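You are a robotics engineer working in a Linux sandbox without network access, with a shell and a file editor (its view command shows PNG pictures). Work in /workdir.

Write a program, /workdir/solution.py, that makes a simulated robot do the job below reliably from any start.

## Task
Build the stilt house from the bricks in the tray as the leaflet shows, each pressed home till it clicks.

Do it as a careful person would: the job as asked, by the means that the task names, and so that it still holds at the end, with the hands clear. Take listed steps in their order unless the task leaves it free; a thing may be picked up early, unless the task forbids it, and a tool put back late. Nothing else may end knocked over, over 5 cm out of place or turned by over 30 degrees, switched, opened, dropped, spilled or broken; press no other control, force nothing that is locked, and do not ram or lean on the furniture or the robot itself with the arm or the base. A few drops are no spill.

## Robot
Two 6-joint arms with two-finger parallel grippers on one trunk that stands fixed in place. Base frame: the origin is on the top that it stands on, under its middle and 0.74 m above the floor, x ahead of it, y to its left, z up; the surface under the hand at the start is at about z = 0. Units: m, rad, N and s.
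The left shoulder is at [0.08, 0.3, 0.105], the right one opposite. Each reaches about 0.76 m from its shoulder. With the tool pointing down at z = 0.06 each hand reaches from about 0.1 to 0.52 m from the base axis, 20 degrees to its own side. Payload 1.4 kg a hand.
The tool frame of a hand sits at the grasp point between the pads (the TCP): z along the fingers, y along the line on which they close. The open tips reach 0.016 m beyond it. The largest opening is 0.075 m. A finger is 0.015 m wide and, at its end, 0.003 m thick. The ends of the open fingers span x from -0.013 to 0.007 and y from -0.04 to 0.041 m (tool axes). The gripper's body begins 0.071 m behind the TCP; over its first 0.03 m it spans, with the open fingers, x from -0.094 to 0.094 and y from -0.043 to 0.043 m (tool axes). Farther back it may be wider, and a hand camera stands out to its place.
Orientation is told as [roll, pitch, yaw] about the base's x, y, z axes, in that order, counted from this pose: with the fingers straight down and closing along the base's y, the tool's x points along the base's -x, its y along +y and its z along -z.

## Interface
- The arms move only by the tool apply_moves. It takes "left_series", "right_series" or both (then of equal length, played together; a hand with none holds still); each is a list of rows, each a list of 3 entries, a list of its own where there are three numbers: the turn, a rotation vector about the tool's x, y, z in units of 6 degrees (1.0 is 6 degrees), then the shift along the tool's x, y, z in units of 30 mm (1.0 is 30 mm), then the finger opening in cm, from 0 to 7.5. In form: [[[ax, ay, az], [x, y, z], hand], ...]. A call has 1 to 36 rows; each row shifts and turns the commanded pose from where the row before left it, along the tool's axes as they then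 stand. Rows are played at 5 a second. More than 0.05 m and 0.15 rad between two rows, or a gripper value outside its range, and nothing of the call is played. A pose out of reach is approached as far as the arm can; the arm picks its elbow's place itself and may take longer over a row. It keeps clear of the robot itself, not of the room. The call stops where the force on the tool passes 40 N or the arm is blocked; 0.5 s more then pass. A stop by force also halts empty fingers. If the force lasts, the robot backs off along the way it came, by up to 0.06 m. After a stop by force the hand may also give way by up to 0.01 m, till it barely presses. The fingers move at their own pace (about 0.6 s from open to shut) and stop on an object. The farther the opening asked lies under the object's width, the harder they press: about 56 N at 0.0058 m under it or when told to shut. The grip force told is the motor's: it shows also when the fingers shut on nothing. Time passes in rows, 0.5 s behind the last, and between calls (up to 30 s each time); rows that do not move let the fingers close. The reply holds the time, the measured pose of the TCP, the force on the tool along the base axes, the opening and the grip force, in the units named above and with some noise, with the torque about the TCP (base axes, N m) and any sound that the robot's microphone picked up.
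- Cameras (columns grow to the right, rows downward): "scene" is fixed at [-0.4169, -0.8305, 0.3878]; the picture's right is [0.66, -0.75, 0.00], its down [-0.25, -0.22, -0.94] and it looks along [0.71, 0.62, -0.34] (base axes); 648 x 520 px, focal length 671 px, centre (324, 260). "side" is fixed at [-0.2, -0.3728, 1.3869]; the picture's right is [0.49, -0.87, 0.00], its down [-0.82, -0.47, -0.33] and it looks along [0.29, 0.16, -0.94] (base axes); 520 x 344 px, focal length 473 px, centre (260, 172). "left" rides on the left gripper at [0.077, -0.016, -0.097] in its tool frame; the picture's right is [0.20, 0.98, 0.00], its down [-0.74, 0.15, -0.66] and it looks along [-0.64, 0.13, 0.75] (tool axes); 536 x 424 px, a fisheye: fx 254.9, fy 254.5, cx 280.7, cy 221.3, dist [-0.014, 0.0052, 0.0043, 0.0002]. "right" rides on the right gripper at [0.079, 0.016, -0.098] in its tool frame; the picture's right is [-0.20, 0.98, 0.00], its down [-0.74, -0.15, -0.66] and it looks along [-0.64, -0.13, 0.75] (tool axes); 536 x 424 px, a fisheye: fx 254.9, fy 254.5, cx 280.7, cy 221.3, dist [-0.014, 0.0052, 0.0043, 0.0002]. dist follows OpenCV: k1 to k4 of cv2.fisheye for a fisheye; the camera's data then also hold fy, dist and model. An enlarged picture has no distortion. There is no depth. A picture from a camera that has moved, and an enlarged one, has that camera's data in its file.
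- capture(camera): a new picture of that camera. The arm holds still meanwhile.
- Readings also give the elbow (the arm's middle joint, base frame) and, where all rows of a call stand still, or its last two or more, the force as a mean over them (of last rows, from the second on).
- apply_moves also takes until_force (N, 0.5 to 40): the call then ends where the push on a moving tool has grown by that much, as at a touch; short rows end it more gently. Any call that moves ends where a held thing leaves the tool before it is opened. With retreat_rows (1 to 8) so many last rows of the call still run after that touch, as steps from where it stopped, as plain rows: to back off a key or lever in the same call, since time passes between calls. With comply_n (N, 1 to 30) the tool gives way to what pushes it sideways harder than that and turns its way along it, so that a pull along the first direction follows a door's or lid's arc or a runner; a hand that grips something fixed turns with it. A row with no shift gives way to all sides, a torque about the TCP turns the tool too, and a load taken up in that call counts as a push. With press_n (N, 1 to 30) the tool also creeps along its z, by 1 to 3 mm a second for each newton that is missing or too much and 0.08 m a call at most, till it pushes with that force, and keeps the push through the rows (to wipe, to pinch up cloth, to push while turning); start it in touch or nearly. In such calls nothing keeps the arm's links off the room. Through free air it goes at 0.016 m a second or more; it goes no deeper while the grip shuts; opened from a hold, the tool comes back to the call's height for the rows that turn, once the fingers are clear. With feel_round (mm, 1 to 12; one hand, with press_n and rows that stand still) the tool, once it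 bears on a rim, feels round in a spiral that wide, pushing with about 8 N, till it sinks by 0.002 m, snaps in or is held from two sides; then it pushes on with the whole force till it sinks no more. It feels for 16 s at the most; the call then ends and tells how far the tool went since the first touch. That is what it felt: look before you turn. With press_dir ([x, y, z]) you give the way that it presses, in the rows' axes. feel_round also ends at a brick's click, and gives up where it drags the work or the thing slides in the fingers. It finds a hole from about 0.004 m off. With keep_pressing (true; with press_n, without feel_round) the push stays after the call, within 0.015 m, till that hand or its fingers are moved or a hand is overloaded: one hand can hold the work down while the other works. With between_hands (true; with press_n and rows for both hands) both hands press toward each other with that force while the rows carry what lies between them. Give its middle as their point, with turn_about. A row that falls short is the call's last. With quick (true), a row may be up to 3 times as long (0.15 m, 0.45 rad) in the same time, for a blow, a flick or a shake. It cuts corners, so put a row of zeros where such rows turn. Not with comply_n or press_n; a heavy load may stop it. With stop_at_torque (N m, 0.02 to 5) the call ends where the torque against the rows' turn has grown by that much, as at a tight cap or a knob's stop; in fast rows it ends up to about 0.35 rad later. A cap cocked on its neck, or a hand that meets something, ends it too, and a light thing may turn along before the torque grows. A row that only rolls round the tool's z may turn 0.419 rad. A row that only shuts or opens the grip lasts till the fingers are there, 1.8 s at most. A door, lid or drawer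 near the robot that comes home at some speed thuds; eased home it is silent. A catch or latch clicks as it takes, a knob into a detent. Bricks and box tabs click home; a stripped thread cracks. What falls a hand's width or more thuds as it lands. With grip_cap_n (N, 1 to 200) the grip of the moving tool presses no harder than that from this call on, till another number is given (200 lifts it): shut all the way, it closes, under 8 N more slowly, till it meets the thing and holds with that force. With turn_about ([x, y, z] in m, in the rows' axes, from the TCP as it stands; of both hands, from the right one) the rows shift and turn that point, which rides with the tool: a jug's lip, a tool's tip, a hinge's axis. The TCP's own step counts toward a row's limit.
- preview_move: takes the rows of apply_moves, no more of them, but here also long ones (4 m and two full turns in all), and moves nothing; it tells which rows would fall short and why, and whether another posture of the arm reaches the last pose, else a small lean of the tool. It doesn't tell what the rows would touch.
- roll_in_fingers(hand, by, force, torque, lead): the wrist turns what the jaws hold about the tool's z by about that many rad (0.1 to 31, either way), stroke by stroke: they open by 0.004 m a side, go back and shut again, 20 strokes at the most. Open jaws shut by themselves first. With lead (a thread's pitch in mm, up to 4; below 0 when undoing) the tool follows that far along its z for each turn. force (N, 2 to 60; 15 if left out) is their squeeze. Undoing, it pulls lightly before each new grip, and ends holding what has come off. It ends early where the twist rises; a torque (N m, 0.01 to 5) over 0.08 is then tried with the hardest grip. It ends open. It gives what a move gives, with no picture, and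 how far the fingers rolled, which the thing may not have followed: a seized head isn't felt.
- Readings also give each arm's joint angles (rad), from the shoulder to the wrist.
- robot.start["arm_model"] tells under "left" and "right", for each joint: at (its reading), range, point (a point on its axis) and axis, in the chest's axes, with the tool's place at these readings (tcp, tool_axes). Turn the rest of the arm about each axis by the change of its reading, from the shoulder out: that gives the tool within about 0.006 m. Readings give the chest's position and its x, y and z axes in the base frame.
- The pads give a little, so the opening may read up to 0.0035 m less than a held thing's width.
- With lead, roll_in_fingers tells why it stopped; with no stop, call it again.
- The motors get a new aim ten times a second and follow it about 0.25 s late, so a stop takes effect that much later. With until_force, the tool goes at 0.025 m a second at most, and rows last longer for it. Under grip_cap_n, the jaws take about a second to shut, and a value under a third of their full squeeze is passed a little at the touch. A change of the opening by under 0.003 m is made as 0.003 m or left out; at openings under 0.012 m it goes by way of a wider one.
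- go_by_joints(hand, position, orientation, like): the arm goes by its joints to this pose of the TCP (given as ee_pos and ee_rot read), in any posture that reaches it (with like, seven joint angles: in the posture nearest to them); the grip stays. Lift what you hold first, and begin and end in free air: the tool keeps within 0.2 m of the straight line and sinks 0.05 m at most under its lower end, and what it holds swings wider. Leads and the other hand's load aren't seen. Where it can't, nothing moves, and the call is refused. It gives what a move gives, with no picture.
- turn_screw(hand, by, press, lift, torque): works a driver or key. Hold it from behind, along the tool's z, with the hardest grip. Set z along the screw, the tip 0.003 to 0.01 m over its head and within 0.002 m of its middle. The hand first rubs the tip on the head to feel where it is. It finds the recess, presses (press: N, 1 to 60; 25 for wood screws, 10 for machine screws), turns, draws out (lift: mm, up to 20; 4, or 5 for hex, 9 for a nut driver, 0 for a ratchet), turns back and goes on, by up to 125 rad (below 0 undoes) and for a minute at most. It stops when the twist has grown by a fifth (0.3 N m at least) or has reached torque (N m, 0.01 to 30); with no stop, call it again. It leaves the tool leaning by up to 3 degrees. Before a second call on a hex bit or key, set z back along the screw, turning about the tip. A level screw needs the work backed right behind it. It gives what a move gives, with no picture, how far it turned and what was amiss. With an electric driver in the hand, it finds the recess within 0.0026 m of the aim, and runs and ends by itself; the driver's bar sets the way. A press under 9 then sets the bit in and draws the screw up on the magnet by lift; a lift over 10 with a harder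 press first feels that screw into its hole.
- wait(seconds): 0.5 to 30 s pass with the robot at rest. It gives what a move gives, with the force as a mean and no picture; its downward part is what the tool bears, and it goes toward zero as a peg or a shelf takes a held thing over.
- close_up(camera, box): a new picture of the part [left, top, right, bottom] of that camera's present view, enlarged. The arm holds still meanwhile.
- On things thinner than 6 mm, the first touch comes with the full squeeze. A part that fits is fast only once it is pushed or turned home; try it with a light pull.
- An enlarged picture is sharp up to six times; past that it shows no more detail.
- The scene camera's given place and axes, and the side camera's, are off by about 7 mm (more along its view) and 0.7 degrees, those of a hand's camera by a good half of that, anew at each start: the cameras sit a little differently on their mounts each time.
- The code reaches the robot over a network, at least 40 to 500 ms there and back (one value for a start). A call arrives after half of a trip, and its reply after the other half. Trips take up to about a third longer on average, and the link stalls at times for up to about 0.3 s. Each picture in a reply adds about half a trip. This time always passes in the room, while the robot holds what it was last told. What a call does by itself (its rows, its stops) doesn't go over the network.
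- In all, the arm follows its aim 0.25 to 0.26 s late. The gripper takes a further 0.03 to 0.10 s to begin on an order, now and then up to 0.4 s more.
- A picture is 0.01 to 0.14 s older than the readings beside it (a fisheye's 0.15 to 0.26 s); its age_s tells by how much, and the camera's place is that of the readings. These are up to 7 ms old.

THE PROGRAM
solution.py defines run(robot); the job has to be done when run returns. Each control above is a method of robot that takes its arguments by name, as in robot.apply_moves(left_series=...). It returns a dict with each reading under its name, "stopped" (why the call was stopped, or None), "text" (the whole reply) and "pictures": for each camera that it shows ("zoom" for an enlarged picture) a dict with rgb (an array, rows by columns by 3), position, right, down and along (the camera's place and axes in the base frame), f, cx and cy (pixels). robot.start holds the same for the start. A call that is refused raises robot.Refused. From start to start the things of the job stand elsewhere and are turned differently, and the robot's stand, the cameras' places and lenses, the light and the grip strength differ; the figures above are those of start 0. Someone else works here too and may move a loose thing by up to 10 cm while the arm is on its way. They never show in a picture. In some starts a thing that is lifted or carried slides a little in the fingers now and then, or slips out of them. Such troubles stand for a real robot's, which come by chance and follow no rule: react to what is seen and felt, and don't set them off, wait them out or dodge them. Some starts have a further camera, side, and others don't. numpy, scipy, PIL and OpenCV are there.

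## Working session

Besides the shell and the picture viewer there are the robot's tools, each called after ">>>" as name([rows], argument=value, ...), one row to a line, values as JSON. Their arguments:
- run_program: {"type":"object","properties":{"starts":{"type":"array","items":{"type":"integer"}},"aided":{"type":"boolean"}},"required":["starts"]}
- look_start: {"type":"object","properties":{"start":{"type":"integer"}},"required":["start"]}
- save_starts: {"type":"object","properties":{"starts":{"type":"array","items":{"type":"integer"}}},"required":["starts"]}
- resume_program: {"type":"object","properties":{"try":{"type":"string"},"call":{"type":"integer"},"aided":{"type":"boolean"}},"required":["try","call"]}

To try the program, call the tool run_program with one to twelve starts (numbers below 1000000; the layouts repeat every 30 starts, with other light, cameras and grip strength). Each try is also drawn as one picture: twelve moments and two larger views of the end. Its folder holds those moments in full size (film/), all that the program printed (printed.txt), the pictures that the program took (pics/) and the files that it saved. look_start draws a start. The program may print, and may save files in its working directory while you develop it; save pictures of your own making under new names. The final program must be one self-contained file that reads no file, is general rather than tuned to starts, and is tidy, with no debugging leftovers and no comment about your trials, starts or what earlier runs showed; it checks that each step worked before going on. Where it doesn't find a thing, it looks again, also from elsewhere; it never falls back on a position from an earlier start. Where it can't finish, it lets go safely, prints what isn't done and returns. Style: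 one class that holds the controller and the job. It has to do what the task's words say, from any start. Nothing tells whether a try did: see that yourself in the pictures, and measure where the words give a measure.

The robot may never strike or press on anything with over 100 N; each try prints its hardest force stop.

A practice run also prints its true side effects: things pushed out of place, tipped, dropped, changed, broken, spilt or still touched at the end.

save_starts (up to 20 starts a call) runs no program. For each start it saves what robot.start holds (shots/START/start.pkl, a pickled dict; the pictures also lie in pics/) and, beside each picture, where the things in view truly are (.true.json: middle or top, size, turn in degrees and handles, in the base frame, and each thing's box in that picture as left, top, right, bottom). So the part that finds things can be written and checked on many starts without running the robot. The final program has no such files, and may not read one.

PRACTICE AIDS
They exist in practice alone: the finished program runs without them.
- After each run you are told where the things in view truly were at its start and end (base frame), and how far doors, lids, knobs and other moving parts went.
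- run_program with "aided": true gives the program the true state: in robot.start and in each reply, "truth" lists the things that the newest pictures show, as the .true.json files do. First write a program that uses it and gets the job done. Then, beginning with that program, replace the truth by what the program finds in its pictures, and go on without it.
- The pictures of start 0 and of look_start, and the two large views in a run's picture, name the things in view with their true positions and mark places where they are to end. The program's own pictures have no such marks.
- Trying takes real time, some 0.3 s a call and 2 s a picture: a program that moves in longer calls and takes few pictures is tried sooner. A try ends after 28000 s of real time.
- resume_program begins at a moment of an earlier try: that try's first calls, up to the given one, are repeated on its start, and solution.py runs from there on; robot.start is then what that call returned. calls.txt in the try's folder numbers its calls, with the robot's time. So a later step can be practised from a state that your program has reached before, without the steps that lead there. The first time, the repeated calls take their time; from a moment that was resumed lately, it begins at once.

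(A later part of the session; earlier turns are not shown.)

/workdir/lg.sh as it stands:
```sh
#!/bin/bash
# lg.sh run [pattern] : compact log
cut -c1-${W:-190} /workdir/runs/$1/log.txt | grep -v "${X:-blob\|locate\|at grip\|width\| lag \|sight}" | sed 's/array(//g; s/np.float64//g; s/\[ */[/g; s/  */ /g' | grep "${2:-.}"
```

>>> run_program(starts=[100,101,102,103,104,105])

```text
start 100: the program ran to its end; ended at 821 s after 613 calls; force stops 0; side effects: none; picture: runs/017_start100/film.png
truly, at the start (base frame, m): green base plate middle [0.37, -0.131, 0.009], turned 132.0 degrees; brown two-by-two brick middle [0.29, -0.509, 0.016], turned 15.0 degrees; brown two-by-two brick middle [0.436, -0.393, 0.016], turned -86.0 degrees; brown two-by-two brick middle [0.429, 0.022, 0.016], turned -32.0 degrees; brown two-by-two brick middle [0.237, -0.323, 0.016], turned -82.0 degrees; beige three-by-six building plate middle [0.373, -0.483, 0.009], turned -5.0 degrees; beige three-by-six building plate middle [0.37, 0.121, 0.009], turned -89.0 degrees; white one-by-four window frame middle [0.103, 0.073, 0.021], turned 154.0 degrees; white one-by-four window frame middle [0.313, -0.401, 0.025], turned -87.0 degrees; yellow one-by-four window frame middle [0.284, 0.064, 0.025], turned -126.0 degrees; yellow one-by-four window frame middle [0.231, 0.138, 0.025], turned 87.0 degrees; red three-by-four sloped brick middle [0.41, -0.326, 0.016], turned 107.0 degrees; red three-by-four sloped brick middle [0.368, 0.012, 0.016], turned 3.0 degrees; black two-by-four building plate middle [0.135, -0.468, 0.005], turned -76.0 degrees; grey two-by-two sloped brick middle [0.271, -0.447, 0.016], turned 101.0 degrees; blue two-by-two brick middle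 [0.43, 0.075, 0.016], turned -175.0 degrees
truly, at the end (base frame, m): green base plate middle [0.365, -0.13, 0.009], turned 132.0 degrees; brown two-by-two brick middle [0.422, -0.122, 0.022], turned 132.0 degrees; brown two-by-two brick middle [0.332, -0.117, 0.022], turned -48.0 degrees; brown two-by-two brick middle [0.374, -0.164, 0.022], turned -48.0 degrees; brown two-by-two brick middle [0.379, -0.074, 0.022], turned -48.0 degrees; beige three-by-six building plate middle [0.361, -0.101, 0.035], turned 42.0 degrees; beige three-by-six building plate middle [0.393, -0.137, 0.035], turned -138.0 degrees; white one-by-four window frame middle [0.371, -0.125, 0.057], turned -48.0 degrees; white one-by-four window frame middle [0.407, -0.093, 0.057], turned -48.0 degrees; yellow one-by-four window frame middle [0.362, -0.079, 0.057], turned -138.0 degrees; yellow one-by-four window frame middle [0.416, -0.138, 0.057], turned 42.0 degrees; red three-by-four sloped brick middle [0.373, -0.091, 0.086], turned 132.0 degrees; red three-by-four sloped brick middle [0.405, -0.126, 0.086], turned -48.0 degrees; black two-by-four building plate middle [0.389, -0.109, 0.099], turned 42.0 degrees; grey two-by-two sloped brick middle [0.329, -0.162, 0.022], turned -138.0 degrees; blue two-by-two brick middle [0.361, -0.198, 0.022], turned -138.0 degrees
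The house is built.

start 101: the program ran to its end; ended at 853 s after 571 calls; force stops 0; side effects: house is still touched; picture: runs/017_start101/film.png
truly, at the start (base frame, m): green base plate middle [0.364, -0.16, 0.009], turned 149.0 degrees; brown two-by-two brick middle [0.303, -0.473, 0.016], turned 92.0 degrees; brown two-by-two brick middle [0.239, -0.379, 0.016], turned -92.0 degrees; brown two-by-two brick middle [0.395, 0.23, 0.012], turned -170.0 degrees; brown two-by-two brick middle [0.434, -0.433, 0.016], turned -173.0 degrees; beige three-by-six building plate middle [0.367, -0.442, 0.009], turned 92.0 degrees; beige three-by-six building plate middle [0.389, 0.117, 0.009], turned -23.0 degrees; white one-by-four window frame middle [0.109, 0.039, 0.021], turned -155.0 degrees; white one-by-four window frame middle [0.428, -0.503, 0.025], turned -85.0 degrees; yellow one-by-four window frame middle [0.364, 0.018, 0.025], turned 74.0 degrees; yellow one-by-four window frame middle [0.285, 0.239, 0.021], turned -27.0 degrees; red three-by-four sloped brick middle [0.356, -0.317, 0.016], turned -124.0 degrees; red three-by-four sloped brick middle [0.428, -0.026, 0.016], turned -172.0 degrees; black two-by-four building plate middle [0.228, -0.485, 0.009], turned -78.0 degrees; grey two-by-two sloped brick middle [0.239, -0.318, 0.016], turned 91.0 degrees; blue two-by-two brick middle [0.225, 0.138, 0.016], turned -11.0 degrees
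truly, at the end (base frame, m): green base plate middle [0.472, -0.427, 0.016], turned 158.0 degrees; brown two-by-two brick middle [0.506, -0.475, 0.024], turned 68.0 degrees; brown two-by-two brick middle [0.529, -0.416, 0.021], turned -22.0 degrees; brown two-by-two brick middle [0.447, -0.451, 0.032], turned 158.0 degrees; brown two-by-two brick middle [0.47, -0.392, 0.029], turned -112.0 degrees; beige three-by-six building plate middle [0.29, -0.191, 0.207], turned 156.0 degrees; beige three-by-six building plate middle [0.389, 0.117, 0.009], turned -23.0 degrees; white one-by-four window frame middle [0.109, 0.039, 0.021], turned -155.0 degrees; white one-by-four window frame middle [0.397, -0.575, 0.008], turned -2.0 degrees; yellow one-by-four window frame middle [0.364, 0.018, 0.025], turned 74.0 degrees; yellow one-by-four window frame middle [0.285, 0.239, 0.021], turned -27.0 degrees; red three-by-four sloped brick middle [0.356, -0.317, 0.016], turned -124.0 degrees; red three-by-four sloped brick middle [0.428, -0.026, 0.016], turned -172.0 degrees; black two-by-four building plate middle [0.229, -0.485, 0.009], turned -78.0 degrees; grey two-by-two sloped brick middle [0.239, -0.318, 0.016], turned 91.0 degrees; blue two-by-two brick middle [0.225, 0.138, 0.016], turned -11.0 degrees

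start 102: the program ran to its end; ended at 736 s after 581 calls; force stops 0; side effects: none; picture: runs/017_start102/film.png
truly, at the start (base frame, m): green base plate middle [0.291, -0.219, 0.009], turned 87.0 degrees; brown two-by-two brick middle [0.44, -0.505, 0.016], turned 20.0 degrees; brown two-by-two brick middle [0.429, -0.583, 0.016], turned 111.0 degrees; brown two-by-two brick middle [0.377, 0.039, 0.016], turned 109.0 degrees; brown two-by-two brick middle [0.238, -0.512, 0.016], turned 178.0 degrees; beige three-by-six building plate middle [0.367, -0.542, 0.009], turned 92.0 degrees; beige three-by-six building plate middle [0.318, 0.125, 0.005], turned 179.0 degrees; white one-by-four window frame middle [0.233, -0.054, 0.025], turned -88.0 degrees; white one-by-four window frame middle [0.299, -0.596, 0.025], turned 36.0 degrees; yellow one-by-four window frame middle [0.445, -0.055, 0.025], turned 76.0 degrees; yellow one-by-four window frame middle [0.231, 0.038, 0.025], turned 87.0 degrees; red three-by-four sloped brick middle [0.368, -0.437, 0.016], turned -177.0 degrees; red three-by-four sloped brick middle [0.329, -0.058, 0.016], turned 24.0 degrees; black two-by-four building plate middle [0.128, -0.576, 0.005], turned 55.0 degrees; grey two-by-two sloped brick middle [0.263, -0.427, 0.016], turned -27.0 degrees; blue two-by-two brick middle [0.435, 0.013, 0.016], turned -33.0 degrees
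truly, at the end (base frame, m): green base plate middle [0.461, -0.529, 0.029], turned 126.0 degrees; brown two-by-two brick middle [0.44, -0.505, 0.016], turned 20.0 degrees; brown two-by-two brick middle [0.433, -0.515, 0.051], turned 126.0 degrees; brown two-by-two brick middle [0.521, -0.527, 0.028], turned 38.0 degrees; brown two-by-two brick middle [0.483, -0.476, 0.044], turned -54.0 degrees; beige three-by-six building plate middle [0.367, -0.542, 0.009], turned 92.0 degrees; beige three-by-six building plate middle [0.318, 0.125, 0.005], turned 179.0 degrees; white one-by-four window frame middle [0.233, -0.054, 0.025], turned -88.0 degrees; white one-by-four window frame middle [0.292, -0.653, 0.014], turned 0.0 degrees; yellow one-by-four window frame middle [0.444, -0.055, 0.025], turned 76.0 degrees; yellow one-by-four window frame middle [0.231, 0.038, 0.025], turned 87.0 degrees; red three-by-four sloped brick middle [0.368, -0.437, 0.016], turned -177.0 degrees; red three-by-four sloped brick middle [0.329, -0.058, 0.016], turned 24.0 degrees; black two-by-four building plate middle [0.128, -0.576, 0.005], turned 55.0 degrees; grey two-by-two sloped brick middle [0.3, -0.499, 0.016], turned -30.0 degrees; blue two-by-two brick middle [0.435, 0.013, 0.016], turned -33.0 degrees
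Not built in: brown, beige, beige, white, white, yellow, yellow, red, red, black, grey, blue

start 103: the program ran to its end; ended at 732 s after 536 calls; force stops 0; side effects: house is still touched; picture: runs/017_start103/film.png
truly, at the start (base frame, m): green base plate middle [0.358, -0.149, 0.009], turned 139.0 degrees; brown two-by-two brick middle [0.427, -0.306, 0.016], turned -8.0 degrees; brown two-by-two brick middle [0.439, -0.382, 0.016], turned -165.0 degrees; brown two-by-two brick middle [0.284, 0.08, 0.016], turned 145.0 degrees; brown two-by-two brick middle [0.3, -0.272, 0.016], turned 92.0 degrees; beige three-by-six building plate middle [0.367, -0.392, 0.009], turned 92.0 degrees; beige three-by-six building plate middle [0.406, 0.181, 0.009], turned 118.0 degrees; white one-by-four window frame middle [0.071, 0.096, 0.021], turned -171.0 degrees; white one-by-four window frame middle [0.304, -0.386, 0.025], turned 102.0 degrees; yellow one-by-four window frame middle [0.316, 0.194, 0.025], turned -135.0 degrees; yellow one-by-four window frame middle [0.355, 0.289, 0.021], turned -57.0 degrees; red three-by-four sloped brick middle [0.368, -0.287, 0.016], turned -177.0 degrees; red three-by-four sloped brick middle [0.368, 0.062, 0.016], turned 3.0 degrees; black two-by-four building plate middle [0.24, -0.407, 0.009], turned 88.0 degrees; grey two-by-two sloped brick middle [0.244, -0.322, 0.016], turned -146.0 degrees; blue two-by-two brick middle [0.243, 0.178, 0.016], turned -37.0 degrees
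truly, at the end (base frame, m): green base plate middle [0.42, -0.355, 0.033], turned 154.0 degrees; brown two-by-two brick middle [0.427, -0.306, 0.016], turned -8.0 degrees; brown two-by-two brick middle [0.439, -0.382, 0.016], turned -165.0 degrees; brown two-by-two brick middle [0.405, -0.141, 0.072], turned 140.0 degrees; brown two-by-two brick middle [0.411, -0.298, 0.046], turned 154.0 degrees; beige three-by-six building plate middle [0.358, -0.393, 0.009], turned 99.0 degrees; beige three-by-six building plate middle [0.406, 0.181, 0.009], turned 118.0 degrees; white one-by-four window frame middle [0.071, 0.096, 0.021], turned -171.0 degrees; white one-by-four window frame middle [0.31, -0.381, 0.025], turned 101.0 degrees; yellow one-by-four window frame middle [0.316, 0.194, 0.025], turned -135.0 degrees; yellow one-by-four window frame middle [0.355, 0.289, 0.021], turned -57.0 degrees; red three-by-four sloped brick middle [0.353, -0.284, 0.016], turned 171.0 degrees; red three-by-four sloped brick middle [0.368, 0.062, 0.016], turned 3.0 degrees; black two-by-four building plate middle [0.24, -0.407, 0.009], turned 88.0 degrees; grey two-by-two sloped brick middle [0.244, -0.322, 0.016], turned -146.0 degrees; blue two-by-two brick middle [0.243, 0.178, 0.016], turned -37.0 degrees

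start 104: the program ran to its end; ended at 1607 s after 1078 calls; force stops 0; side effects: none; picture: runs/017_start104/film.png
truly, at the start (base frame, m): green base plate middle [0.306, -0.175, 0.009], turned -146.0 degrees; brown two-by-two brick middle [0.417, -0.519, 0.016], turned 2.0 degrees; brown two-by-two brick middle [0.255, -0.385, 0.016], turned -90.0 degrees; brown two-by-two brick middle [0.396, 0.073, 0.016], turned -87.0 degrees; brown two-by-two brick middle [0.313, -0.476, 0.016], turned -84.0 degrees; beige three-by-six building plate middle [0.385, -0.445, 0.009], turned 93.0 degrees; beige three-by-six building plate middle [0.331, 0.233, 0.005], turned -174.0 degrees; white one-by-four window frame middle [0.252, 0.037, 0.025], turned 56.0 degrees; white one-by-four window frame middle [0.312, -0.401, 0.025], turned -88.0 degrees; yellow one-by-four window frame middle [0.433, 0.176, 0.025], turned -16.0 degrees; yellow one-by-four window frame middle [0.237, 0.132, 0.025], turned 89.0 degrees; red three-by-four sloped brick middle [0.404, -0.331, 0.016], turned 54.0 degrees; red three-by-four sloped brick middle [0.357, -0.025, 0.016], turned 90.0 degrees; black two-by-four building plate middle [0.258, -0.463, 0.009], turned 89.0 degrees; grey two-by-two sloped brick middle [0.254, -0.324, 0.016], turned 92.0 degrees; blue two-by-two brick middle [0.447, 0.077, 0.016], turned -178.0 degrees
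truly, at the end (base frame, m): green base plate middle [0.329, -0.25, 0.009], turned 178.0 degrees; brown two-by-two brick middle [0.314, -0.217, 0.022], turned 88.0 degrees; brown two-by-two brick middle [0.376, -0.283, 0.022], turned -92.0 degrees; brown two-by-two brick middle [0.312, -0.281, 0.022], turned 178.0 degrees; brown two-by-two brick middle [0.378, -0.219, 0.022], turned -92.0 degrees; beige three-by-six building plate middle [0.346, -0.226, 0.035], turned 178.0 degrees; beige three-by-six building plate middle [0.344, -0.274, 0.035], turned 178.0 degrees; white one-by-four window frame middle [0.385, -0.251, 0.057], turned -92.0 degrees; white one-by-four window frame middle [0.337, -0.25, 0.057], turned -92.0 degrees; yellow one-by-four window frame middle [0.359, -0.291, 0.057], turned 178.0 degrees; yellow one-by-four window frame middle [0.362, -0.211, 0.057], turned -2.0 degrees; red three-by-four sloped brick middle [0.36, -0.275, 0.086], turned -92.0 degrees; red three-by-four sloped brick middle [0.361, -0.227, 0.086], turned 88.0 degrees; black two-by-four building plate middle [0.361, -0.251, 0.099], turned 178.0 degrees; grey two-by-two sloped brick middle [0.28, -0.248, 0.024], turned 178.0 degrees; blue two-by-two brick middle [0.448, 0.077, 0.016], turned -178.0 degrees
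Not built in: grey, blue

start 105: the program ran to its end; ended at 1722 s after 1240 calls; force stops 0; side effects: house is still touched; picture: runs/017_start105/film.png
truly, at the start (base frame, m): green base plate middle [0.315, -0.209, 0.009], turned 12.0 degrees; brown two-by-two brick middle [0.254, -0.478, 0.016], turned 92.0 degrees; brown two-by-two brick middle [0.181, -0.373, 0.016], turned -58.0 degrees; brown two-by-two brick middle [0.236, 0.011, 0.016], turned -51.0 degrees; brown two-by-two brick middle [0.251, -0.328, 0.016], turned 92.0 degrees; beige three-by-six building plate middle [0.342, -0.465, 0.009], turned -46.0 degrees; beige three-by-six building plate middle [0.321, 0.116, 0.009], turned -89.0 degrees; white one-by-four window frame middle [0.072, 0.098, 0.021], turned 146.0 degrees; white one-by-four window frame middle [0.245, -0.401, 0.025], turned -89.0 degrees; yellow one-by-four window frame middle [0.254, 0.241, 0.021], turned -45.0 degrees; yellow one-by-four window frame middle [0.219, 0.11, 0.025], turned 7.0 degrees; red three-by-four sloped brick middle [0.338, -0.336, 0.016], turned 20.0 degrees; red three-by-four sloped brick middle [0.348, -0.009, 0.016], turned -109.0 degrees; black two-by-four building plate middle [0.191, -0.463, 0.009], turned 88.0 degrees; grey two-by-two sloped brick middle [0.189, -0.324, 0.016], turned 91.0 degrees; blue two-by-two brick middle [0.387, 0.094, 0.016], turned -145.0 degrees
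truly, at the end (base frame, m): green base plate middle [0.279, -0.347, 0.009], turned -26.0 degrees; brown two-by-two brick middle [0.279, -0.311, 0.022], turned 64.0 degrees; brown two-by-two brick middle [0.251, -0.368, 0.022], turned -26.0 degrees; brown two-by-two brick middle [0.308, -0.397, 0.022], turned 154.0 degrees; brown two-by-two brick middle [0.337, -0.339, 0.022], turned 64.0 degrees; beige three-by-six building plate middle [0.304, -0.332, 0.035], turned -26.0 degrees; beige three-by-six building plate middle [0.283, -0.375, 0.035], turned 154.0 degrees; white one-by-four window frame middle [0.287, -0.35, 0.057], turned 64.0 degrees; white one-by-four window frame middle [0.33, -0.371, 0.057], turned 64.0 degrees; yellow one-by-four window frame middle [0.291, -0.397, 0.057], turned 154.0 degrees; yellow one-by-four window frame middle [0.326, -0.325, 0.057], turned -26.0 degrees; red three-by-four sloped brick middle [0.319, -0.339, 0.086], turned 64.0 degrees; red three-by-four sloped brick middle [0.298, -0.382, 0.086], turned -116.0 degrees; black two-by-four building plate middle [0.308, -0.361, 0.099], turned 154.0 degrees; grey two-by-two sloped brick middle [0.234, -0.325, 0.045], turned 156.0 degrees; blue two-by-two brick middle [0.388, 0.094, 0.016], turned -145.0 degrees
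```

```bash
cd /workdir; for s in 101 102 103 104 105; do echo "== $s"; W=150 ./lg.sh 017_start$s "TROU\|Error\|SET\|END\|house 0" | sed 's/SET \([a-z]*\) \[.click.\] .*/\1/' | awk '{printf "%s | ", $0} END {print ""}' | sed 's/ [0-9]* [0-9]* \([a-zA-Z]\)/ \1/g' | cut -c1-1500; done
```

```text
== 101
 71 house 0.68 [0.98 -0.97 1571.88 0.89 0.3 -0.55] |  161 brown |  189 brown |  219 brown |  285 brown |  291 TROUBLE the beige part has gone None None |  294 house 0.12 [-0.2 -0.26 -2096.25 -19.16 90.69 -4.19] |  297 house 0.12 [0.79 -1.75 1921.45 -56.56 -27.64 -3.12] |  300 house 0.09 [1.34 0.1 -1470.82 96.65 69.66 2.56] |  323 TROUBLE the beige part isn't where it was None None |  326 house 0.11 [0.4 0.04 1016.61 -31.06 74.52 -4.78] |  329 house 0.12 [-0.54 1.04 -1229.81 -60.41 -27.91 1.76] |  332 house 0.09 [-0.3 0.5 1628.37 68.03 70.72 0.78] |  354 TROUBLE the beige part isn't where it was None None |  357 house 0.11 [-0.08 -0.14 1014.8 -30.76 74.78 -6.61] |  360 house 0.12 [0.1 1.39 -1232.35 -58.52 -27.57 1.2 ] |  363 house 0.09 [-1.12 0.32 -3081.93 52.22 69.86 0.69] |  395 TROUBLE the beige part isn't between the fingers None None |  399 house 0.02 [0.1 0.38 2225. -13.46 34.1 2.75] |  402 house 0.04 [1.39 -0.1 2118.89 -34.62 22.81 4.73] |  405 house 0.03 [-0.13 -0.61 -2585.58 -33.04 40.35 4.48] |  435 TROUBLE the beige part isn't between the fingers None None |  439 house 0.02 [0.31 0.04 1033.67 -17.96 25.93 3.85] |  442 house 0.04 [1.24 0.11 2117.51 -33.46 23.02 5.85] |  445 house 0.01 [-0.05 -0.24 2103.85 -10.38 34.51 3.32] |  471 TROUBLE the house isn't where it was None None |  475 house 0.03 [-0.21 0.06 961.64 -3.08 34.88 0.87] |  478 house 0.02 [0.04 -0.09 -2847.08 -29.57 -5.51 2.17] |  481 house 0.03 [-0.54 0.7 -3039.38 -24.07 33.5 4.55] |  507 TROUBLE the house
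== 102
 71 house 0.58 [0.91 1.2 3.58 0.88 -0.41 -0.35] |  152 brown |  180 brown |  184 TROUBLE the brown part has gone None None |  187 house 0.12 [-0.36 -0.49 1986.82 -4.5 -4.86 0.01] |  190 house 0.09 [0.1 0.92 1724.14 20.12 -22.39 3.34] |  193 house 0.07 [0.54 -0.41 -2143.98 -12.39 23.16 -2.26] |  260 TROUBLE the brown part has gone None thud |  263 house 0.02 [-0.08 0.82 -3094.49 -15.51 -26.38 0.46] |  266 house 0.03 [0.02 -1.64 -3082.21 13.59 -25.63 -0.41] |  269 house 0.03 [-0.02 0.24 -3093.54 1.67 -34.91 -1.85] |  286 TROUBLE the brown part has gone None None |  289 house 0.02 [0.02 0.9 -3085.35 -14.16 -26.36 0.47] |  292 house 0.04 [-0.07 -1.47 -3082.18 12.58 -25.69 -0.71] |  295 house 0.04 [-0.04 0.16 -3093.03 5.94 -34.66 -1.84] |  318 TROUBLE the house isn't where it was None None |  321 house 0.12 [0.32 -0.09 -410.19 -34.79 -43.68 5.5 ] |  324 house 0.09 [0.44 -0.02 2509.22 12.46 -19.41 1.05] |  327 house 0.09 [0.07 -0.1 2670.82 -33.49 40.53 6.67] |  354 TROUBLE the house isn't where it was None None |  358 house 0.13 [0.95 0.31 -2762.61 -14.23 -12.91 0.37] |  361 house 0.09 [-0.88 -0.05 -3037.71 -18.07 -49.33 4.29] |  364 house 0.08 [2.29 -1.17 1018.37 -40.87 50.47 10.91] |  379 TROUBLE the brown part has gone None None |  382 house 0.42 [-5.45 -6.02 -459.55 131.05 -70.09 6.34] |  425 brown |  429 TROUBLE the brown part has gone None None |  432 house 0.11 [-1.96 -2.15 -2895.3 87.9 89.5 -17.45] |  482 TROUBLE the brown part has gone None None |  485 house 0.08 [-0.72 -0
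== 103
 71 house 0.59 [0.44 -0.52 1571.08 0.22 0.6 -0.53] |  141 brown |  143 TROUBLE the brown part has gone None None |  146 house 0.12 [0.78 -0.32 2732.48 74.51 -55.41 -3.76] |  149 house 0.12 [-1.69 -1.05 2078.94 45.97 -25.66 -14.41] |  152 house 0.07 [0.19 -1.48 718.13 66.3 -128.66 8.35] |  172 TROUBLE the house isn't where it was None None |  175 house 0.02 [-0.18 0.42 -2439.79 39.97 15.81 1.93] |  178 house 0.02 [0.37 -0.38 -975.04 23.67 29.73 3.78] |  181 house 0.04 [0.22 0.54 -3004.8 30.4 -22.83 1.91] |  205 TROUBLE the house isn't where it was None None |  208 house 0.02 [-0.15 0.02 -738.83 45.2 13.13 1.28] |  211 house 0.02 [0.41 -0.29 -976.39 23.51 31.77 4.47] |  214 house 0.03 [0.43 0.42 -2994.23 30.85 -10.55 2.45] |  235 TROUBLE the house isn't where it was None None |  238 house 0.02 [0.09 -0.01 -846.61 38.91 13.99 2.89] |  241 house 0.02 [0.09 0.01 -935.45 23.57 30.69 3.99] |  244 house 0.04 [0.17 0.06 727.54 29. 41.02 4.59] |  265 TROUBLE the house isn't where it was None None |  268 house 0.02 [0.08 -0.36 -512.92 43.2 15.66 4.46] |  271 house 0.02 [0.16 0.11 -954.18 19.87 38.13 3.87] |  274 house 0.04 [0.13 0.04 727.07 29.18 39.8 4.71] |  295 TROUBLE the house isn't where it was None None |  298 house 0.01 [0.04 0.1 -2304.98 34.51 14.31 3.4 ] |  301 house 0.16 [1.36 -0.75 -1275.11 159.36 -69.18 12.21] |  304 house 0.03 [-0.02 0.15 -2991.93 34.26 -9.49 2.93] |  325 TROUBLE the house isn't where it was None None |  328 house 0.01 [-0.05 -0.3 -918.04 38.06 18.8 2.93] 
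== 104
 71 house 0.68 [1.33 -0.85 1.27 1.12 0.5 -0.17] |  154 brown |  179 brown |  212 brown |  259 brown |  292 beige |  341 beige |  413 white |  443 white |  496 yellow |  640 yellow |  689 red |  726 red |  759 black |  777 TROUBLE the right arm was stopped None None |  782 house 0.55 [0.82 -1.32 2.52 0.89 1.19 0.21] |  818 TROUBLE the right arm was stopped None None |  823 house 0.55 [1. -0.27 -3.12 0.6 1.08 0.3 ] |  857 TROUBLE the right arm was stopped None None |  862 house 0.56 [1.1 -1.41 -3.69 0.63 1.23 0.36] |  902 TROUBLE the right arm was stopped None None |  907 house 0.16 [8.2 -6.11 -2099.72 41.1 58.79 16.4 ] |  910 house 0.09 [-1.31 -8.07 2549.41 -56.04 53.8 3.94] |  913 house 0.21 [0.32 -6.34 2041.29 116.95 12.57 5.87] |  942 TROUBLE the house isn't where it was None None |  945 house 0.23 [6.47 0.12 -2108.93 58.66 87.22 13.66] |  948 house 0.08 [0.25 -8.24 2547.5 -59.48 57.97 4.12] |  951 house 0.19 [1.12 -5.48 2031.49 116.85 13.85 5.83] |  979 TROUBLE the right arm was stopped stopped in row 8 (right hand): the held thing left the tool; the commanded pose is now the measured on |  983 house 0.52 [-0.67 -0.63 -586.66 73.48 -18.54 1.49] | 1078 END | 
== 105
 71 house 0.62 [-1.38 0.29 -2.06 0.54 0.72 -0.21] |  142 brown |  177 brown |  243 brown |  270 brown |  298 beige |  304 TROUBLE the beige part isn't where it was None None |  308 house 0.55 [1.55 -1.37 -1.32 0.88 0.03 -1.01] |  319 TROUBLE the beige part isn't where it was None None |  323 house 0.56 [1.46 -0.84 -0.49 0.01 0.21 0.17] |  333 TROUBLE the beige part isn't where it was None None |  337 house 0.55 [1.52 -1.02 0.78 0.14 -0.32 -0.08] |  385 beige |  412 white |  450 white |  486 yellow |  529 yellow |  559 red |  605 red |  642 black |  673 TROUBLE the right arm was stopped None None |  678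 house 0.17 [2.19 7.47 -1571.8 8.52 -9.75 16.85] |  681 house 0.47 [4.35 0.06 3.61 0.81 1.7 2.54] |  714 TROUBLE the right arm was stopped None None |  719 house 0.14 [5.67 0.15 -196.4 -0.21 -22.81 15.62] |  722 house 0.48 [3.09 -0.99 3.82 0.51 0.72 1.28] |  757 TROUBLE the right arm was stopped None None |  762 house 0.21 [6.63 -1.54 -0.49 5.24 -12.05 11.58] |  765 house 0.47 [3.47 -2.57 4.06 0.18 1.04 1.25] |  803 TROUBLE the right arm was stopped None None |  808 house 0.18 [4.13 2.79 -1571.85 0.84 -34.95 5.41] |  811 house 0.48 [6.16 0.86 7.95 -0.15 1.46 2.48] |  856 TROUBLE the right arm was stopped None None |  861 house 0.12 [-1.52 -7.14 3085.63 5.8 -25.76 10.23] |  864 house 0.47 [2.87 -2.75 7.04 0.16 1.48 1.21] |  903 TROUBLE the right arm was stopped None None |  908 house 0.17 [5.43 -0.63 -4.08 5.93 -28.74 12.81] |  911 house 0.46 [2.19 -3.57 6.67 0.51 0.6 1.04] |  95
```

```bash
cd /workdir && W=175 ./lg.sh 017_start103 | sed 's/\] \[[^]]*\] tilt.*/]/' | awk '$1>100' | head -75
```

```text
 117 135 13 parts [('red', 374, 58, 0.54, 1), ('blue', 249, 177, 0.56, 1), ('yellow', 323, 192, 0.54, 1), ('yellow', 363, 287, 0.52, 1), ('brown', 289, 79, 0.51, 1), ('beige
 117 135 15 STEP 1
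 117 135 15 PLAN brown ('brown', 'right', 'direct', [309.51, -271.3 ]), (2.1), 'lean 0')
 128 151 16 measure 0.50 0.65 off [6.91 -1.45 -1.69 -9.69 1.49 49.64] slid [-10.01 0.11 -0.55 -0.9 ] house [-0.05 -0.01 -2.04 0.2 ]
 131 155 16 measure 0.52 0.62 off [-0.1 -1.96 2.59 -0.21 0.8 10.72] slid [-7.42 0.38 -0.48 -1.28] house [-3.96 0.68 0.71 -0.76]
 134 158 16 measure 0.49 0.62 off [-0.98 -1.2 -1.25 0.04 -0.74 3.96] slid [-8.88 0.33 -0.51 -1.19] house [-0.65 0. -0.07 0.36]
 135 160 16 push 6 None [-0.5, -1.0, 8.7]
 136 160 16 measure 0.50 0.62 off [-0.53 -1.77 -3.5 0.6 -0.19 2.26] slid [-8.25 0.44 -0.46 -1.33] house [1.5 0.02 0.14 -0.07]
 137 161 16 push 12 click [1.9, -0.3, 15.6]
 138 163 16 push 0 None [0.9, 0.1, -0.2]
 141 170 16 inspect 0.17 0.12 [3.13 -2.31 -0.61 -1.25 -1.79 -5.22] house [-4.97 -3.16 6.21 2.75]
 141 170 16 SET brown ['click'] 1.0
 141 170 16 STEP 2
 141 170 17 PLAN brown ('brown', 'right', 'direct', [429.41, -309.67]), (2.5), 'lean 14')
 143 174 17 TROUBLE the brown part has gone None None
 146 176 18 house 0.12 [0.78 -0.32 2732.48 74.51 -55.41 -3.76]
 149 181 20 house 0.12 [-1.69 -1.05 2078.94 45.97 -25.66 -14.41]
 152 186 21 house 0.07 [0.19 -1.48 718.13 66.3 -128.66 8.35]
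 159 195 23 PLAN brown ('brown', 'right', 'direct', [288.71, 78.78]), (2.5), 'lean 14')
 172 214 24 TROUBLE the house isn't where it was None None
 175 216 25 house 0.02 [-0.18 0.42 -2439.79 39.97 15.81 1.93]
 178 220 27 house 0.02 [0.37 -0.38 -975.04 23.67 29.73 3.78]
 181 226 28 house 0.04 [0.22 0.54 -3004.8 30.4 -22.83 1.91]
 183 230 28 held 0.47 [0.29 8.6 -2.21 1.3 -0.47 -1.25]
 192 242 29 PLAN brown ('brown', 'right', 'direct', [307.06, -271.85]), (2.2), 'lean 0')
 205 260 30 TROUBLE the house isn't where it was None None
 208 262 31 house 0.02 [-0.15 0.02 -738.83 45.2 13.13 1.28]
 211 266 33 house 0.02 [0.41 -0.29 -976.39 23.51 31.77 4.47]
 214 272 34 house 0.03 [0.43 0.42 -2994.23 30.85 -10.55 2.45]
 216 276 34 held 0.48 [1.01 -12.63 -2.94 0.29 -0.53 0.45]
 224 288 35 PLAN brown ('brown', 'right', 'direct', [307.06, -291.85]), (2.2), 'lean 0')
 235 303 36 TROUBLE the house isn't where it was None None
 238 305 37 house 0.02 [0.09 -0.01 -846.61 38.91 13.99 2.89]
 241 309 38 house 0.02 [0.09 0.01 -935.45 23.57 30.69 3.99]
 244 315 40 house 0.04 [0.17 0.06 727.54 29. 41.02 4.59]
 246 319 40 held 0.47 [0.45 -14.66 -0.65 0.16 -0.52 0.32]
 254 331 41 PLAN brown ('brown', 'right', 'direct', [307.06, -271.85]), (2.2), 'lean 0')
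 265 346 41 TROUBLE the house isn't where it was None None
 268 348 43 house 0.02 [0.08 -0.36 -512.92 43.2 15.66 4.46]
 271 352 44 house 0.02 [0.16 0.11 -954.18 19.87 38.13 3.87]
 274 358 46 house 0.04 [0.13 0.04 727.07 29.18 39.8 4.71]
 276 362 46 held 0.46 [0.38 -10.59 -1.58 -1.04 -0.56 -0.72]
 284 374 47 PLAN brown ('brown', 'right', 'direct', [307.06, -271.85]), (2.2), 'lean 0')
 295 388 47 TROUBLE the house isn't where it was None None
 298 391 49 house 0.01 [0.04 0.1 -2304.98 34.51 14.31 3.4 ]
 301 395 50 house 0.16 [1.36 -0.75 -1275.11 159.36 -69.18 12.21]
 304 400 51 house 0.03 [-0.02 0.15 -2991.93 34.26 -9.49 2.93]
 306 404 52 held 0.49 [0.84 -16.59 -2.64 0.12 -0.54 0.33]
 314 416 52 PLAN brown ('brown', 'right', 'direct', [307.06, -291.85]), (2.2), 'lean 0')
 325 431 53 TROUBLE the house isn't where it was None None
 328 433 54 house 0.01 [-0.05 -0.3 -918.04 38.06 18.8 2.93]
 331 437 55 house 0.15 [1.77 1.43 -2903.33 158.55 -53.54 14.11]
 334 443 57 house 0.04 [0.16 0.02 726.33 28.05 41.6 4.52]
 336 447 57 held 0.48 [0.88 -14.15 -2.35 -0.38 -0.52 0.05]
 344 459 58 PLAN brown ('brown', 'right', 'direct', [307.06, -291.85]), (2.2), 'lean 0')
 355 473 58 TROUBLE the house isn't where it was None None
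 358 476 60 house 0.02 [-0.11 0.05 -851.13 39.78 13.8 2.32]
 361 480 61 house 0.16 [1.52 0.16 -2898.29 153.45 -89.28 7.39]
 364 486 62 house 0.03 [0.34 -0.08 727.89 27.52 40.68 5.76]
 366 490 63 held 0.47 [1.07 -9.49 -4.81 0.04 -0.61 0.37]
 374 502 63 PLAN brown ('brown', 'right', 'direct', [307.06, -291.85]), (2.2), 'lean 0')
 385 517 64 TROUBLE the house isn't where it was None None
 388 519 65 house 0.01 [0.29 -0.15 -427.64 29.33 19.61 4.38]
 391 523 66 house 0.02 [0.14 0.14 -949.23 23.76 30.35 3.39]
 394 529 68 house 0.04 [0.33 0.01 723.5 28.3 40.68 5.3 ]
 396 533 68 held 0.49 [0.54 -11.8 -1.4 0.41 -0.51 0.24]
 404 545 69 PLAN brown ('brown', 'right', 'direct', [307.06, -291.85]), (2.2), 'lean 0')
 415 560 69 TROUBLE the house isn't where it was None None
 418 562 71 house 0.02 [-0.07 -0.1 -896.13 39.84 16.45 1.71]
 421 566 72 house 0.16 [0.94 -0.35 -1274.48 160.75 -69.23 10.02]
 424 572 73 house 0.04 [0.22 -0.05 727.65 29.48 39.13 5.32]
 426 576 74 held 0.49 [0.9 -14.92 -3.46 0.51 -0.62 0.33]
 434 588 74 PLAN brown ('brown', 'right', 'direct', [307.06, -291.85]), (2.2), 'lean 0')
 445 603 75 TROUBLE the house isn't where it was None None
 448 605 76 house 0.02 [-0.02 -0.24 -2457.11 40.44 13.25 3. ]
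```

```bash
cd /workdir && ls && wc -l geo.py arm.py body.py see.py plan.py job.py
```

```text
__pycache__
arm.py
body.py
dbg.py
dev.py
devlog.py
devrun.py
ed.py
exp2.py
exp3.py
exp4.py
geo.py
job.py
kin.py
lay.py
lg.sh
lib0.py
off.py
pics
plan.py
rec.py
runs
see.py
sh.py
shots
solution.py
start0
t1.py
t10.py
t11.py
t12.py
t13.py
t14.py
t15.py
t16.py
t17.py
t18.py
t19.py
t2.py
t20.py
t21.py
t22.py
t23.py
t24.py
t25.py
t26.py
t3.py
t4.py
t5.py
t6.py
t7.py
t8.py
t9.py
tools_sheet.py
v
vis.py
  578 geo.py
   97 arm.py
  196 body.py
   91 see.py
  248 plan.py
  504 job.py
 1714 total
```

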